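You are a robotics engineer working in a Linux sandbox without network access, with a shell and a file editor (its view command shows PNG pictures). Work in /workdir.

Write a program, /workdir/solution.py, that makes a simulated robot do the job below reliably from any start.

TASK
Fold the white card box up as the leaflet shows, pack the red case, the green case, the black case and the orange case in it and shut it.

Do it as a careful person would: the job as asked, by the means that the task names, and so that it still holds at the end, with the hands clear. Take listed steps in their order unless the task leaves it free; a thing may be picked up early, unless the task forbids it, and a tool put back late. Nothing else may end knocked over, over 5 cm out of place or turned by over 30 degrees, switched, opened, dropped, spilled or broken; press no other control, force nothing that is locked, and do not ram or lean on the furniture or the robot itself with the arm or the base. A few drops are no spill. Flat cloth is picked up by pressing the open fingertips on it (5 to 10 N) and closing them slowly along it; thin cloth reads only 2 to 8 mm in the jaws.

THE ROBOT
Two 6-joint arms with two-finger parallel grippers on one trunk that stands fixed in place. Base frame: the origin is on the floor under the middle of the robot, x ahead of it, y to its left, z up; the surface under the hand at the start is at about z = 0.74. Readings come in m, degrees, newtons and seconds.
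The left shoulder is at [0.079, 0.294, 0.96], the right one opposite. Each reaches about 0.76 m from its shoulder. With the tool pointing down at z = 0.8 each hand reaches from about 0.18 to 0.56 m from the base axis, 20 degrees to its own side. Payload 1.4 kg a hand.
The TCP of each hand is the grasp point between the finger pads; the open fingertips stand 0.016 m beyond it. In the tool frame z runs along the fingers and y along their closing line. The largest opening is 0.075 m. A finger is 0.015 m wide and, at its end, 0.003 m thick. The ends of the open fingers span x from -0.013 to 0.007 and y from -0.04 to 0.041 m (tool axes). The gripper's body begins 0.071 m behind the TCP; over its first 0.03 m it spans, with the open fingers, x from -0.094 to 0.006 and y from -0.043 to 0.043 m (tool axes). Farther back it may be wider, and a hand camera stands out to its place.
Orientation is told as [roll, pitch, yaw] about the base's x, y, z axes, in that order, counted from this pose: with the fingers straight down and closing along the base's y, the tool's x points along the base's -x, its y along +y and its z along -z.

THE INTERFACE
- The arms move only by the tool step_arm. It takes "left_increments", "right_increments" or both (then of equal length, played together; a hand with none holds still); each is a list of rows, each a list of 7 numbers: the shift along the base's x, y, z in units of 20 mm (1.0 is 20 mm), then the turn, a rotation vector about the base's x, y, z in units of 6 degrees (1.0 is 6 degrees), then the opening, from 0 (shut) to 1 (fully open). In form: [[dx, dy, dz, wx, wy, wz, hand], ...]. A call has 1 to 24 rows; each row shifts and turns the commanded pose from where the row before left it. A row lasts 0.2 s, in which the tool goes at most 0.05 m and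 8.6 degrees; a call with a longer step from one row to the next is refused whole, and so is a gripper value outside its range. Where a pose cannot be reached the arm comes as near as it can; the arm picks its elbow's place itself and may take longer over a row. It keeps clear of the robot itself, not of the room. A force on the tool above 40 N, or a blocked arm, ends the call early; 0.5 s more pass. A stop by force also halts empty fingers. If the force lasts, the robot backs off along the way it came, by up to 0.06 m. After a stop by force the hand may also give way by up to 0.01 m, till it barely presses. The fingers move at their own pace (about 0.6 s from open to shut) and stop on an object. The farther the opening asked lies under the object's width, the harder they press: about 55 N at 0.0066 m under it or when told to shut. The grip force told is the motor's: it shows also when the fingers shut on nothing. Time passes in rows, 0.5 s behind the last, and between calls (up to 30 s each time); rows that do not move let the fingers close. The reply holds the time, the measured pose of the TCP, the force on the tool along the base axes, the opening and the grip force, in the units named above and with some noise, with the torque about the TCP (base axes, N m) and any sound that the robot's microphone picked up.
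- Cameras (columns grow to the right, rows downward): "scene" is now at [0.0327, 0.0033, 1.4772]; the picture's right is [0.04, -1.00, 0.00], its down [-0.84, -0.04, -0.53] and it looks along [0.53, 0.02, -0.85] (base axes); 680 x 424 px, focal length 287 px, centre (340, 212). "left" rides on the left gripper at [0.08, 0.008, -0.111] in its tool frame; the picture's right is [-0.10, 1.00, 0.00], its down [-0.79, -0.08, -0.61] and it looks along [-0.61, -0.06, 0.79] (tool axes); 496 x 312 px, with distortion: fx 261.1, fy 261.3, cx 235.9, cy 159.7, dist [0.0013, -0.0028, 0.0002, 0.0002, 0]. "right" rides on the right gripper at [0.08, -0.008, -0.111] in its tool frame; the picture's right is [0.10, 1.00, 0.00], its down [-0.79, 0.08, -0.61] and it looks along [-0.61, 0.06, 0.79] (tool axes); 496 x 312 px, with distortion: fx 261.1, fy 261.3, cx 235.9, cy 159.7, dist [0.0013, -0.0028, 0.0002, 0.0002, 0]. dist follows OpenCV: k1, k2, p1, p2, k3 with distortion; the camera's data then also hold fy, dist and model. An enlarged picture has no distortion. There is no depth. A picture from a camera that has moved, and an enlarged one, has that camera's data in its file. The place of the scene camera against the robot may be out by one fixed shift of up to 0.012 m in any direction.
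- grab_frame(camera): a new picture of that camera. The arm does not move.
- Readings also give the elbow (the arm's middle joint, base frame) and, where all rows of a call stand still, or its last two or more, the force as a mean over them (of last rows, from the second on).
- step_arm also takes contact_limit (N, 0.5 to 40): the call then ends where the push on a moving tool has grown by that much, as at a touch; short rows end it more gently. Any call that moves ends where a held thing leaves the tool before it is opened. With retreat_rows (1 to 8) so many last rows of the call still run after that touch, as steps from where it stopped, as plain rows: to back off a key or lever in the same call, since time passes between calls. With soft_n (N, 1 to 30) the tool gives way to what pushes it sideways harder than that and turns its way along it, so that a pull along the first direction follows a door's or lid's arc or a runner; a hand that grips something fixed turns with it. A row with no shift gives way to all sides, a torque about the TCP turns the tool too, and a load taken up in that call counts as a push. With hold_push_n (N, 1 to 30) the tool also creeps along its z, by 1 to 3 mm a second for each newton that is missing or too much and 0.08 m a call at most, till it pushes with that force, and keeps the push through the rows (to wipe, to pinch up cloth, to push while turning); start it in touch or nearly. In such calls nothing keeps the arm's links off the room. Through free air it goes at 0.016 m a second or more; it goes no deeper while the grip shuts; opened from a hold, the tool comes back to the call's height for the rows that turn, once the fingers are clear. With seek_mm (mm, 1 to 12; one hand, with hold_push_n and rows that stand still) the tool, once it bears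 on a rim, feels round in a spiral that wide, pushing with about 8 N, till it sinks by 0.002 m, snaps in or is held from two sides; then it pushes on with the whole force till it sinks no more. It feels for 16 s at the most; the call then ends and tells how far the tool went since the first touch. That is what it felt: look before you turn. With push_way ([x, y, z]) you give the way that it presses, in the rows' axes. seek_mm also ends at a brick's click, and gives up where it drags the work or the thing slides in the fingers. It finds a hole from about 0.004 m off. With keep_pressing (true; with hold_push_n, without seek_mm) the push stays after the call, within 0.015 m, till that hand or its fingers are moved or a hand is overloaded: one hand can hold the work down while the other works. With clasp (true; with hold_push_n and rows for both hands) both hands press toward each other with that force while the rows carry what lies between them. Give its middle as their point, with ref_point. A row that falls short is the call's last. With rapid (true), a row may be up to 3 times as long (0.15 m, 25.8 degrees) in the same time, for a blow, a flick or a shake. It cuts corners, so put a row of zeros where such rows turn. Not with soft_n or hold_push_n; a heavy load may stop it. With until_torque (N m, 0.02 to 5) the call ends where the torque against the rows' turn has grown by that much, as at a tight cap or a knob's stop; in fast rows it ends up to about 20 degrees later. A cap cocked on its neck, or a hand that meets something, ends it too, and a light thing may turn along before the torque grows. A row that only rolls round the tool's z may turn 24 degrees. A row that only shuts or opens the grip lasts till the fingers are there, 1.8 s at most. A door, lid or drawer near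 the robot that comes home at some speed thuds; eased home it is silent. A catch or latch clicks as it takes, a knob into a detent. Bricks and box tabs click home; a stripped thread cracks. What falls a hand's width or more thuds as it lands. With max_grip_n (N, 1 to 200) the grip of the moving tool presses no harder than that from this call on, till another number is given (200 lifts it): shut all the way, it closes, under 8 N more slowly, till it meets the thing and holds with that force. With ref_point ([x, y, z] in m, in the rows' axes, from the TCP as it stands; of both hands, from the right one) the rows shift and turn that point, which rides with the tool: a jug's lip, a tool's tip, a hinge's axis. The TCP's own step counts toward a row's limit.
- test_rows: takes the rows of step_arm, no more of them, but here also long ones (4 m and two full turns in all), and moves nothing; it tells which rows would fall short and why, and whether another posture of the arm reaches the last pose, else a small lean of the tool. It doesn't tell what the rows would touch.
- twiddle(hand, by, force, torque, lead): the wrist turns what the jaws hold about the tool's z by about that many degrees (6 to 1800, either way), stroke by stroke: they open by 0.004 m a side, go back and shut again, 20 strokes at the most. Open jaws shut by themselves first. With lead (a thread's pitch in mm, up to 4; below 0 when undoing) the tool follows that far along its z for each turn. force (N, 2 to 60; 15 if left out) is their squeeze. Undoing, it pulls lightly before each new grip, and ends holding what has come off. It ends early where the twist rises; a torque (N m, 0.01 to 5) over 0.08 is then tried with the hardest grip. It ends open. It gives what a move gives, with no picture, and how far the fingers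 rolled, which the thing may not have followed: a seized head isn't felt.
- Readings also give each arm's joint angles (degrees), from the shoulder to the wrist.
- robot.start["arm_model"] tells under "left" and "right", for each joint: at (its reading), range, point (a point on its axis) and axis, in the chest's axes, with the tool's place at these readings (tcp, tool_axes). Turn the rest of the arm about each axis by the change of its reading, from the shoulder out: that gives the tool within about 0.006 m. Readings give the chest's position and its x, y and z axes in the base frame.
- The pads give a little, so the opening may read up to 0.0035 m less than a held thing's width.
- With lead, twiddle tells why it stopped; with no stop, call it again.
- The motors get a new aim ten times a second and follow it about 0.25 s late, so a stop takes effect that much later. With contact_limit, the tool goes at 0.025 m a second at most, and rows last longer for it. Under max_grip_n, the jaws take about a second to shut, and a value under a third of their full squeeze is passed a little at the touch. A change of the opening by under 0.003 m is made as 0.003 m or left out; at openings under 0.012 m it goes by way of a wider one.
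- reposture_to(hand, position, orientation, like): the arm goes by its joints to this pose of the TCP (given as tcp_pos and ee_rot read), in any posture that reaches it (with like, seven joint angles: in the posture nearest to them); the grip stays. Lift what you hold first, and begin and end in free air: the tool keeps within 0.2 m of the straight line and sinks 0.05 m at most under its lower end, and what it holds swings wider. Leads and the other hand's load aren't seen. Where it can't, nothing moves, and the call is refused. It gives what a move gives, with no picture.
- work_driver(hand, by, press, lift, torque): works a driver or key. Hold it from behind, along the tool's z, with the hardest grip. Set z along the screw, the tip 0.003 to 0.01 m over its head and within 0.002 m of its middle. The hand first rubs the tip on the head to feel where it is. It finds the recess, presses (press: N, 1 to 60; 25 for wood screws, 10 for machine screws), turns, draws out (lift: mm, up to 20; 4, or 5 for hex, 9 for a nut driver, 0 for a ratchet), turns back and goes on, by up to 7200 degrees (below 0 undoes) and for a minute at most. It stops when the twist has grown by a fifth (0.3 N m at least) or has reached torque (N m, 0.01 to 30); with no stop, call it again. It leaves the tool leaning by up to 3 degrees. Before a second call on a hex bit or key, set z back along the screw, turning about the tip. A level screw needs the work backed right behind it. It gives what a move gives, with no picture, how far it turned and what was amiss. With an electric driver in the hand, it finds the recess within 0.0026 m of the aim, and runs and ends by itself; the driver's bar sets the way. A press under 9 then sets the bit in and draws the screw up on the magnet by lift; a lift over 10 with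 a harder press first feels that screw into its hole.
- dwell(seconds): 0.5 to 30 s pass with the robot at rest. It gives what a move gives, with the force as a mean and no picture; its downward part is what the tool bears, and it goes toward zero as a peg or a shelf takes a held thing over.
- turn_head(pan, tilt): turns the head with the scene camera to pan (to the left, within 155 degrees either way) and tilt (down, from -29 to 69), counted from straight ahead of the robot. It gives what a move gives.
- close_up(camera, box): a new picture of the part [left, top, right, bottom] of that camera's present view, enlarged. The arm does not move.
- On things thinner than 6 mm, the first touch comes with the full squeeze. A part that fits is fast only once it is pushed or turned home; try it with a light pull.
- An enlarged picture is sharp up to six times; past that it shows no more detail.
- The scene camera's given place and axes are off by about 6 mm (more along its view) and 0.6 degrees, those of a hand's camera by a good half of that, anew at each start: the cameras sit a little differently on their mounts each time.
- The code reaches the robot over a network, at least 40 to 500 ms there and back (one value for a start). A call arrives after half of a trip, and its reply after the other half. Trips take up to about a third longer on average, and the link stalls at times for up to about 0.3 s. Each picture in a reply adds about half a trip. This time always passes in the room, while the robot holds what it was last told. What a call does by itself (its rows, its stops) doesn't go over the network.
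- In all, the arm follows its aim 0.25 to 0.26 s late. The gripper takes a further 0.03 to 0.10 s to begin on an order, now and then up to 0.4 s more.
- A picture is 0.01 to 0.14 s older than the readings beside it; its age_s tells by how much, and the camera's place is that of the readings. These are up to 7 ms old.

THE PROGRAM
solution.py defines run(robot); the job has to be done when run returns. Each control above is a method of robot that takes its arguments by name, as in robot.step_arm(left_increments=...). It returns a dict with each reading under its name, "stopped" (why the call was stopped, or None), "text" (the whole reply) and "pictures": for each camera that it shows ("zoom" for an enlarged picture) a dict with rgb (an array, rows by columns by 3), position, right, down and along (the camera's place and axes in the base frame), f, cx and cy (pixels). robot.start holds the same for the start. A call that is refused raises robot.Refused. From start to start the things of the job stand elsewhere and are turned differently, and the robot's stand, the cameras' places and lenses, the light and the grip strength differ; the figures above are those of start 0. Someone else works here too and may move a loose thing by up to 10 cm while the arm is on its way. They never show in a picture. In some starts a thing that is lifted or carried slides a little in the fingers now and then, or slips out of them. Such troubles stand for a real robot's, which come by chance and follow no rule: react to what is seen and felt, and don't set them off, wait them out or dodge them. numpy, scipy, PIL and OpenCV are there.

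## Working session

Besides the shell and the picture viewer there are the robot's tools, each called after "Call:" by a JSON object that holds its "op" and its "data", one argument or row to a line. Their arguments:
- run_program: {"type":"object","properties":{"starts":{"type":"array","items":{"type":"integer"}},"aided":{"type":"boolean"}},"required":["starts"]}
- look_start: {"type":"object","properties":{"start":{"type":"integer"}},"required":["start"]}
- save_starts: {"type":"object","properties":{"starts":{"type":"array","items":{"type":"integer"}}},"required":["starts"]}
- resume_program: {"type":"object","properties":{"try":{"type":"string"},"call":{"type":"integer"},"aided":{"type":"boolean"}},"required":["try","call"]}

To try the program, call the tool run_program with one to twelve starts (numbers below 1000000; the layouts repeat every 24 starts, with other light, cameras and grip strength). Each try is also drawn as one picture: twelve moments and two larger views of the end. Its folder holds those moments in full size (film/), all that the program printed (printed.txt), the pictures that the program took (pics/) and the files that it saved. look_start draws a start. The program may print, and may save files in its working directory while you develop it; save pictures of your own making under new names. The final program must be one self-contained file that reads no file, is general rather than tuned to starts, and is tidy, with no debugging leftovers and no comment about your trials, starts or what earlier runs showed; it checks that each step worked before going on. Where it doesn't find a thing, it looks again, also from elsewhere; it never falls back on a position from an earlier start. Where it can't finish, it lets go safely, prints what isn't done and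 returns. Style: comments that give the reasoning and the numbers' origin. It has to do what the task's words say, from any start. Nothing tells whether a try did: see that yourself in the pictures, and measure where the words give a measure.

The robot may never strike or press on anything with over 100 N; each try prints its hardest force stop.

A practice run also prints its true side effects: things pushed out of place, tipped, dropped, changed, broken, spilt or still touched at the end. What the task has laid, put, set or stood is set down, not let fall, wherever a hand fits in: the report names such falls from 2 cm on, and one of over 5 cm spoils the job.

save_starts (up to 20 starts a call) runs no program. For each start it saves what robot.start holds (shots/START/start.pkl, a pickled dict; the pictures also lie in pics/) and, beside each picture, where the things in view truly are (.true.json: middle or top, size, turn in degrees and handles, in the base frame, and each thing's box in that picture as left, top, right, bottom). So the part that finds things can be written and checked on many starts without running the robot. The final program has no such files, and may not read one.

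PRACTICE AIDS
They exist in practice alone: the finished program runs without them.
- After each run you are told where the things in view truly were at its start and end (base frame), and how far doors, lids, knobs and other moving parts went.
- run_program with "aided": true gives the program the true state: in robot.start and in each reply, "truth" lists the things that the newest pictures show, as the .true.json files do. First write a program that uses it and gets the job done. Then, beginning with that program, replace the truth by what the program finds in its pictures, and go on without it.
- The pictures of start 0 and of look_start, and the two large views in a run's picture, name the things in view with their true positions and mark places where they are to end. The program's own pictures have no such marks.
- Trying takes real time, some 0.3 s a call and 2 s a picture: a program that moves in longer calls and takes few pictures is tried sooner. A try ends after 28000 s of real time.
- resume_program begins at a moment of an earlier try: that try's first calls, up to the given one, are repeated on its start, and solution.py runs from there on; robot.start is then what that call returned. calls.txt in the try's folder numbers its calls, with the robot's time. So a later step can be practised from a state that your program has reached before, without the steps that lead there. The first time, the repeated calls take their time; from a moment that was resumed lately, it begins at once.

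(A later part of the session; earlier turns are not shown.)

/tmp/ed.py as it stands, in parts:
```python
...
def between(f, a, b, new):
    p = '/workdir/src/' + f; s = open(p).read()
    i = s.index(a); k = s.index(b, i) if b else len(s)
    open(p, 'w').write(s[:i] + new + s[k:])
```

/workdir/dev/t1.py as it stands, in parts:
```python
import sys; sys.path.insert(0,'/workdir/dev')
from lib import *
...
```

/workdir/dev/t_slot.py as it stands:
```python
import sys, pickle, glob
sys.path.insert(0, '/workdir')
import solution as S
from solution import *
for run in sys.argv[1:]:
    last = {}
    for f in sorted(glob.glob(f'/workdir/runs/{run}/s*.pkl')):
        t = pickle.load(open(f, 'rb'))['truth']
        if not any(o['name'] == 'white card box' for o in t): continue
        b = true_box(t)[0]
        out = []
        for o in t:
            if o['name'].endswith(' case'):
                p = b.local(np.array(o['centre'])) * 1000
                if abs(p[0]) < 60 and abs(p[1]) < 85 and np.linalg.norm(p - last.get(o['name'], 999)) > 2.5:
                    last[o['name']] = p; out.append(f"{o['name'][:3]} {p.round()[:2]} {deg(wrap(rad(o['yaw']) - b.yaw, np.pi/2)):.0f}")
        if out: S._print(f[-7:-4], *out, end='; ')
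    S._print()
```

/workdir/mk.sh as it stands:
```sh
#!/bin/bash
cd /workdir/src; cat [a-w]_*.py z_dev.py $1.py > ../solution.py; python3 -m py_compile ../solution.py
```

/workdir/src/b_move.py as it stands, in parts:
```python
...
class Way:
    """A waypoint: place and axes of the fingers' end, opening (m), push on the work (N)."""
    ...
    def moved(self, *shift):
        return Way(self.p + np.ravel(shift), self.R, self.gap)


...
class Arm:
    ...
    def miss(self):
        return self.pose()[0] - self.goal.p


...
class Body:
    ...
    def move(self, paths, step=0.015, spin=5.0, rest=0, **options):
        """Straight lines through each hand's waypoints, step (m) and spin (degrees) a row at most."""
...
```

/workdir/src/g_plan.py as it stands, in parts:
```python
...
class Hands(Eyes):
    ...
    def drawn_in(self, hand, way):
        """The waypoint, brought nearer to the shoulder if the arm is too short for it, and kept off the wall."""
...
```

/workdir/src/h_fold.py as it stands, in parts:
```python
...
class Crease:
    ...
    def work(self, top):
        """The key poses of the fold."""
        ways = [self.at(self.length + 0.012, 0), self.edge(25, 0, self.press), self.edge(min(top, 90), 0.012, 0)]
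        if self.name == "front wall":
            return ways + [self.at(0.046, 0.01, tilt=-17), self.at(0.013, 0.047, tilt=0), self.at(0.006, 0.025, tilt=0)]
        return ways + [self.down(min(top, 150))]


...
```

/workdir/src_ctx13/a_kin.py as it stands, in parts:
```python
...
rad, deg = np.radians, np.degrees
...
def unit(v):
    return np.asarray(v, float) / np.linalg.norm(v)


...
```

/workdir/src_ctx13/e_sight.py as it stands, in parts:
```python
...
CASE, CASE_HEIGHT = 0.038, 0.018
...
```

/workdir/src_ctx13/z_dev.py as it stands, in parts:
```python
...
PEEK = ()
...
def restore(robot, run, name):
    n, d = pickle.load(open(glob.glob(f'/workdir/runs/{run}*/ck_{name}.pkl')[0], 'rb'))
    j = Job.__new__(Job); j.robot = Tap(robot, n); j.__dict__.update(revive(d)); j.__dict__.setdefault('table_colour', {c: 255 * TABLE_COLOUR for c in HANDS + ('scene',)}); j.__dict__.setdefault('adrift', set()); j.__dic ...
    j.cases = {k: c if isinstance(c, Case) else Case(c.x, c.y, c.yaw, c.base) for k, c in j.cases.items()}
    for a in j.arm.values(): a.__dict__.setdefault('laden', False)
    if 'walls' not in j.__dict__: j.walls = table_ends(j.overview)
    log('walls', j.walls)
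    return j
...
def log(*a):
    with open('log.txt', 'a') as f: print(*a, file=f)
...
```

```bash
cd /workdir && for d in runs/110_* runs/113_*; do echo -n "$(basename $d): "; grep -E '^   press|heard' $d/log.txt | awk '/press/{l=$2} /heard/{printf "click after %s; ", l; l=""} END{print ""}'; done | tr '\n' ' '; sed -n '/def move_case/,/def pack/p' src/m_carry.py
```

```text
110_start10:  110_start11: click after 31;  110_start12: click after 25;  110_start13: click after 31;  110_start14: click after 31;  110_start15: click after 31;  110_start2: click after 10;  110_start4: click after 21;  110_start5: click after 16;  110_start8: click after 16;  113_start0: click after 31;  113_start1: click after 31;  113_start10: click after 25;  113_start13: click after 31;  113_start15: click after 31;  113_start2: click after 31;  113_start3: click after 21;  113_start6: click after 16;  113_start7: click after 16;  113_start9: click after 16;      def move_case(self, name, hand, grip, end):
        """Carry a case no higher than it takes to clear what lies on the way."""
        arm, case = self.arm[hand], self.pick(name, hand, grip)
        height = arm.pose()[0][2] - case.origin[2]      # of the fingers' end above the case's underside
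        yaw = np.arctan2(end.R[1, 1], end.R[0, 1]) + np.pi / 2 * (arm.gap > 0.03)
        start, points = arm.goal, np.vstack([self.obstacles(), self.case_points(name)])
        ways = dense([Way(w.p, w.R, 0.0) for w in [start] + self.swing(hand, start, end)], 0.015)
        for way in ways:
            near = points[np.linalg.norm(points[:, :2] - way.p[:2], axis=1) < 0.055]
            way.p[2] = near[:, 2].max(initial=TABLE + 0.005) + 0.012 + height
        self.move({hand: [self.drawn_in(hand, way) for way in ways]}, step=0.018, carrying=True)
        log('   came', (arm.miss() * 1000).round(), deg(arm.q - arm.q_aim), 'droop', deg(arm.droop))  #dev
        self.settle([hand])

        # The case may sit off the fingers' middle, or have slid there: the hand makes up for that.
        along = np.cross(end.R[:, 1], [0, 0, 1])
        off = 0 if case.standing else off_middle(self.look(hand), name, arm.pose()[0] + [0, 0, CASE_HEIGHT - height], along)
        log('   in hand', round(off * 1000, 1), 'height', round(height * 1000, 1), 'pitch', round(deg(np.arcsin(end.R[2, 0]))), 'miss', (arm.miss() * 1000).round())  #dev
        place, shift, down = end.p - grip.p, -off * along, end.p - grip.p + [0, 0, height]
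        for lift in (0, 1, 1, 1):
            above, down = arm.goal.moved(0, 0, lift * (arm.miss()[2] + 0.006)), down + shift
            ways = [self.drawn_in(hand, way) for way in (above, above.moved(shift))] + [Way(down), Way(push=(0, 0, -2))]
            self.move({hand: ways}, step=0.006, carrying=True)
            log('   down miss', (arm.miss() * 1000).round(), deg(arm.q - arm.q_aim), arm.way, arm.force)  #dev
            if arm.miss()[2] < 0.01:
                break
            # It has come to rest too high, on the edge of something: it goes down again farther from that.
            away = place + [0, 0, arm.miss()[2]] - points
            shift = 0.009 * unit(away[np.linalg.norm(away * [1, 1, 2], axis=1).argmin()] * [1, 1, 0])
        self.move({hand: Way(gap=end.gap)}, rest=2)
        self.move({hand: self.drawn_in(hand, arm.goal.moved(0, 0, 0.04))})
        self.cases[name] = Case(*end.p[:2], yaw, end.p[2] - grip.p[2] - TABLE, case.standing)

    def pack(self, name):
```

```bash
cd /workdir && python3 - <<'E'
import sys; sys.path.insert(0,'/workdir/dev'); from ed import *
between('m_carry.py', "        place, shift, down = end.p - grip.p", "        self.move({hand: Way(gap=end.gap)}, rest=2)",
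"        self.lower(hand, end.p - grip.p, height, -off * along, points)\n")
sub('m_carry.py', "    def pack(self, name):", '''    def lower(self, hand, place, height, shift, points):
        """Bring a held case down on a place till it bears, with the fingers' end that high above it and shifted.

        A case that rests too high has met one of the points, and goes down again farther from that.
        """
        arm, down, above = self.arm[hand], place + [0, 0, height], self.arm[hand].goal
        for _ in range(4):
            down = down + shift
            ways = [self.drawn_in(hand, above), self.drawn_in(hand, above.moved(shift)), Way(down), Way(push=(0, 0, -2))]
            self.move({hand: ways}, step=0.006, carrying=True)
            log('   down miss', (arm.miss() * 1000).round(), deg(arm.q - arm.q_aim), arm.way, arm.force)  #dev
            high = arm.miss()[2]
            if high < CASE_HEIGHT / 2:
                return
            away = place + [0, 0, high] - points
            shift = 0.009 * unit(away[np.linalg.norm(away * [1, 1, 2], axis=1).argmin()] * [1, 1, 0])
            above = arm.goal.moved(0, 0, high + 0.006)

    def pack(self, name):''')
E
sed -n '/def move_case/,/def lower/p' src/m_carry.py | tail -9; grep -n '^P2[0-3] ' runs/113_start1/log.txt
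cat > src/x1.py <<'E'
_off = off_middle
OFFS = [0.022, -0.02, 0.02, -0.02]
def off_middle(*a): return _off(*a) + (OFFS.pop(0) if OFFS else 0)
def run(robot):
    global PEEK, STOP
    STOP = lambda j, steps: steps[0] == 'lid' or j.tries[steps[0]] > 4
    j = restore(robot, '113_start1', 21)
    try: j.work()
    except Stop: pass
E
./mk.sh x1
```

```text
        along = np.cross(end.R[:, 1], [0, 0, 1])
        off = 0 if case.standing else off_middle(self.look(hand), name, arm.pose()[0] + [0, 0, CASE_HEIGHT - height], along)
        log('   in hand', round(off * 1000, 1), 'height', round(height * 1000, 1), 'pitch', round(deg(np.arcsin(end.R[2, 0]))), 'miss', (arm.miss() * 1000).round())  #dev
        self.lower(hand, end.p - grip.p, height, -off * along, points)
        self.move({hand: Way(gap=end.gap)}, rest=2)
        self.move({hand: self.drawn_in(hand, arm.goal.moved(0, 0, 0.04))})
        self.cases[name] = Case(*end.p[:2], yaw, end.p[2] - grip.p[2] - TABLE, case.standing)

    def lower(self, hand, place, height, shift, points):
436:P20 call 804 t 1474 cpu 54: ['red'] 0
450:P21 call 827 t 1518 cpu 55: ['green'] 0
464:P22 call 846 t 1557 cpu 57: ['black'] 0
480:P23 call 867 t 1594 cpu 58: ['orange'] 0
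```

Call:
{"op": "resume_program", "data": {
  "try": "113_start1",
  "call": 827,
  "aided": true
}}

```text
start 1: the program ran to its end; ended at 1889 s after 185 calls; force stops 0; side effects: none; picture: runs/122_start1/film.png
truly, at the start (base frame, m): white card box middle [0.43, 0.041, 0.741], turned -80.0 degrees; red case middle [0.338, 0.214, 0.749], turned 14.0 degrees; white card box inside top [0.432, 0.041, 0.743], turned -80.0 degrees; green case middle [0.409, 0.305, 0.749], turned -96.0 degrees; black case middle [0.335, -0.193, 0.749], turned -61.0 degrees; orange case middle [0.5, -0.164, 0.749], turned 130.0 degrees; white card box left front ear middle [0.327, 0.132, 0.741], turned to -0.0 degrees (shut 90.0, open 0.0); white card box left side middle [0.411, 0.147, 0.741], turned to 0.0 degrees (shut 90.0, open 0.0); white card box left back ear middle [0.492, 0.162, 0.741], turned to 0.0 degrees (shut 90.0, open 0.0); white card box front wall middle [0.348, 0.026, 0.741], turned to -0.0 degrees (shut 90.0, open 0.0); white card box wall top middle [0.324, 0.021, 0.741], turned to -0.0 degrees (shut 90.0, open 0.0); white card box inner wall middle [0.3, 0.017, 0.741], turned to 0.0 degrees (shut 90.0, open 0.0); white card box right front ear middle [0.366, -0.081, 0.741], turned to -0.0 degrees (shut 90.0, open 0.0); white card box back wall middle [0.512, 0.056, 0.741], turned to -0.0 degrees (shut 90.0, open 0.0); white card box left lid wing middle [0.574, 0.167, 0.741], turned to 0.0 degrees (shut 90.0, open 0.0); white card box right side middle [0.45, -0.066, 0.741], turned to 0.0 degrees (shut 90.0, open 0.0)
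truly, at the end (base frame, m): white card box middle [0.428, 0.01, 0.742], turned -4.0 degrees; red case middle [0.401, 0.048, 0.752], turned -6.0 degrees; white card box inside top [0.428, 0.012, 0.743], turned -4.0 degrees; green case middle [0.457, 0.03, 0.752], turned -127.0 degrees; black case middle [0.396, -0.003, 0.752], turned -94.0 degrees; orange case middle [0.454, -0.017, 0.752], turned 176.0 degrees; pressure plate middle [0.375, -0.45, 0.744], turned -90.0 degrees; stout brass core middle [0.39, -0.34, 0.751], turned -90.0 degrees; slim brass core middle [0.39, -0.28, 0.751], turned -90.0 degrees; thumb nut middle [0.39, -0.565, 0.747], turned -90.0 degrees; white card box left lid wing middle [0.358, 0.179, 0.757], turned to 95.6 degrees (shut 90.0, open 0.0); yellow mould half middle [0.48, -0.31, 0.748], turned -90.0 degrees; white card box lid flap middle [0.442, 0.237, 0.756], turned to 54.8 degrees (shut 90.0, open 0.0); mould clamp middle [0.51, -0.45, 0.776], turned -90.0 degrees; thumb nut middle [0.39, -0.63, 0.747], turned -90.0 degrees; pink mould half middle [0.48, -0.595, 0.748], turned -90.0 degrees
truly, parts that move: white card box left front ear turns from 90 (shut) to 0 (open) degrees: -0 at the start, -0 to 89.7 on the way, 89.5 at the end; white card box left side turns from 90 (shut) to 0 (open) degrees: 0 at the start, 0 to 88.6 on the way, 88.6 at the end; white card box left back ear turns from 90 (shut) to 0 (open) degrees: 0 at the start, 0 to 90.8 on the way, 90.6 at the end; white card box front wall turns from 90 (shut) to 0 (open) degrees: -0 at the start, -0 to 89.4 on the way, 89.3 at the end; white card box wall top turns from 90 (shut) to 0 (open) degrees: -0 at the start, -0 to 82.9 on the way, 82.9 at the end; white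 card box inner wall turns from 90 (shut) to 0 (open) degrees: 0 at the start, 0 to 98.1 on the way, 96.1 at the end; white card box right front ear turns from 90 (shut) to 0 (open) degrees: -0 at the start, -0 to 89.6 on the way, 89.5 at the end; white card box back wall turns from 90 (shut) to 0 (open) degrees: -0 at the start, -0.1 to 0.5 on the way, -0 at the end
```

```bash
cd /workdir && grep -E '^P|in hand|down miss|!!|STOP' runs/122_start1/log.txt | cut -c1-70; python3 dev/t_slot.py 122_start1 | tail -1
```

```text
P22 call 829 t 0 cpu 2: ['green'] 0
   in hand 22.0 height 4.5 pitch 0 miss [-1.  0. -1.]
   down miss [-0. 12. 32.] [-0.   -2.64 -1.82  5.21  2.52  0.46] [-1. 
   down miss [ 2.  7. 28.] [ 0.2  -2.08 -2.13  4.24  2.38  0.95] [ 1. 
   down miss [0. 1. 3.] [ 0.05  0.03 -0.62  0.67  0.37  0.22] [ 1.  1.
P23 call 854 t 1573 cpu 3: ['black'] 0
   in hand -20.9 height 4.5 pitch 0 miss [0. 1. 0.]
   down miss [-2. -1. 18.] [-0.01 -1.82 -0.61  2.32 -0.26 -0.27] [ 1. 
   down miss [ 1. -3.  1.] [-0.44 -0.08  0.01  0.21 -0.35 -0.7 ] [-1. 
P24 call 874 t 1613 cpu 5: ['right back ear'] 1
P25 call 892 t 1659 cpu 7: ['black'] 1
   in hand 21.4 height 4.6 pitch -30 miss [-0.  2.  1.]
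   down miss [-0.  5.  7.] [-0.33 -0.71 -0.06  0.05 -1.86  0.07] [-1. 
P26 call 918 t 1705 cpu 9: ['black'] 2
   in hand -20.0 height 4.7 pitch 0 miss [-1. -0.  0.]
   down miss [-1. -3. 17.] [-0.05 -2.06  0.11  1.7   0.26  0.18] [ 1. 
   down miss [ 2. -3. -0.] [-0.29 -0.32  0.68 -0.57  0.25 -0.16] [-1. 
P27 call 943 t 1750 cpu 10: ['black'] 3
   in hand -3.4 height 18.9 pitch -15 miss [-0. -0. -1.]
   down miss [-1.  1.  0.] [-0.06 -0.33  0.58 -0.17 -0.17 -0.15] [ 1. 
P28 call 963 t 1790 cpu 12: ['orange'] 0
   in hand 0.0 height 4.9 pitch -30 miss [-0.  0. -0.]
   down miss [-3.  0. 16.] [ 0.05 -2.42  0.45  1.57 -0.15  0.27] [ 1. 
   down miss [-0.  2. 15.] [-0.35 -2.    0.4   0.75 -1.34  0.09] [-1. 
   down miss [3. 8. 6.] [ 0.02 -0.59  0.35 -1.53 -1.43  0.24] [-1.  1.
P29 call 988 t 1842 cpu 13: ['orange'] 1
   in hand 0.0 height 6.4 pitch 0 miss [ 0. -2. -0.]
   down miss [-1. -4. -1.] [-0.19 -0.8   1.84 -0.85  0.17  0.25] [-1. 
P30 call 1012 t 1886 cpu 15: ['lid'] 0
s23 red [30. 30.] -1; s24 gre [ 39. -27.] -1; s25 bla [-10.  30.] 0; s26 gre [ 15. -25.] -35; s27 red [33. 28.] -2 bla [-32.  30.] 0; s28 bla [-9. 29.] 0; s29 red [37. 29.] -3 bla [-15.  30.] 0; s30 gre [ 22. -28.] -33 ora [-23. -25.] 0; s31 ora [-25. -28.] 0; 
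```

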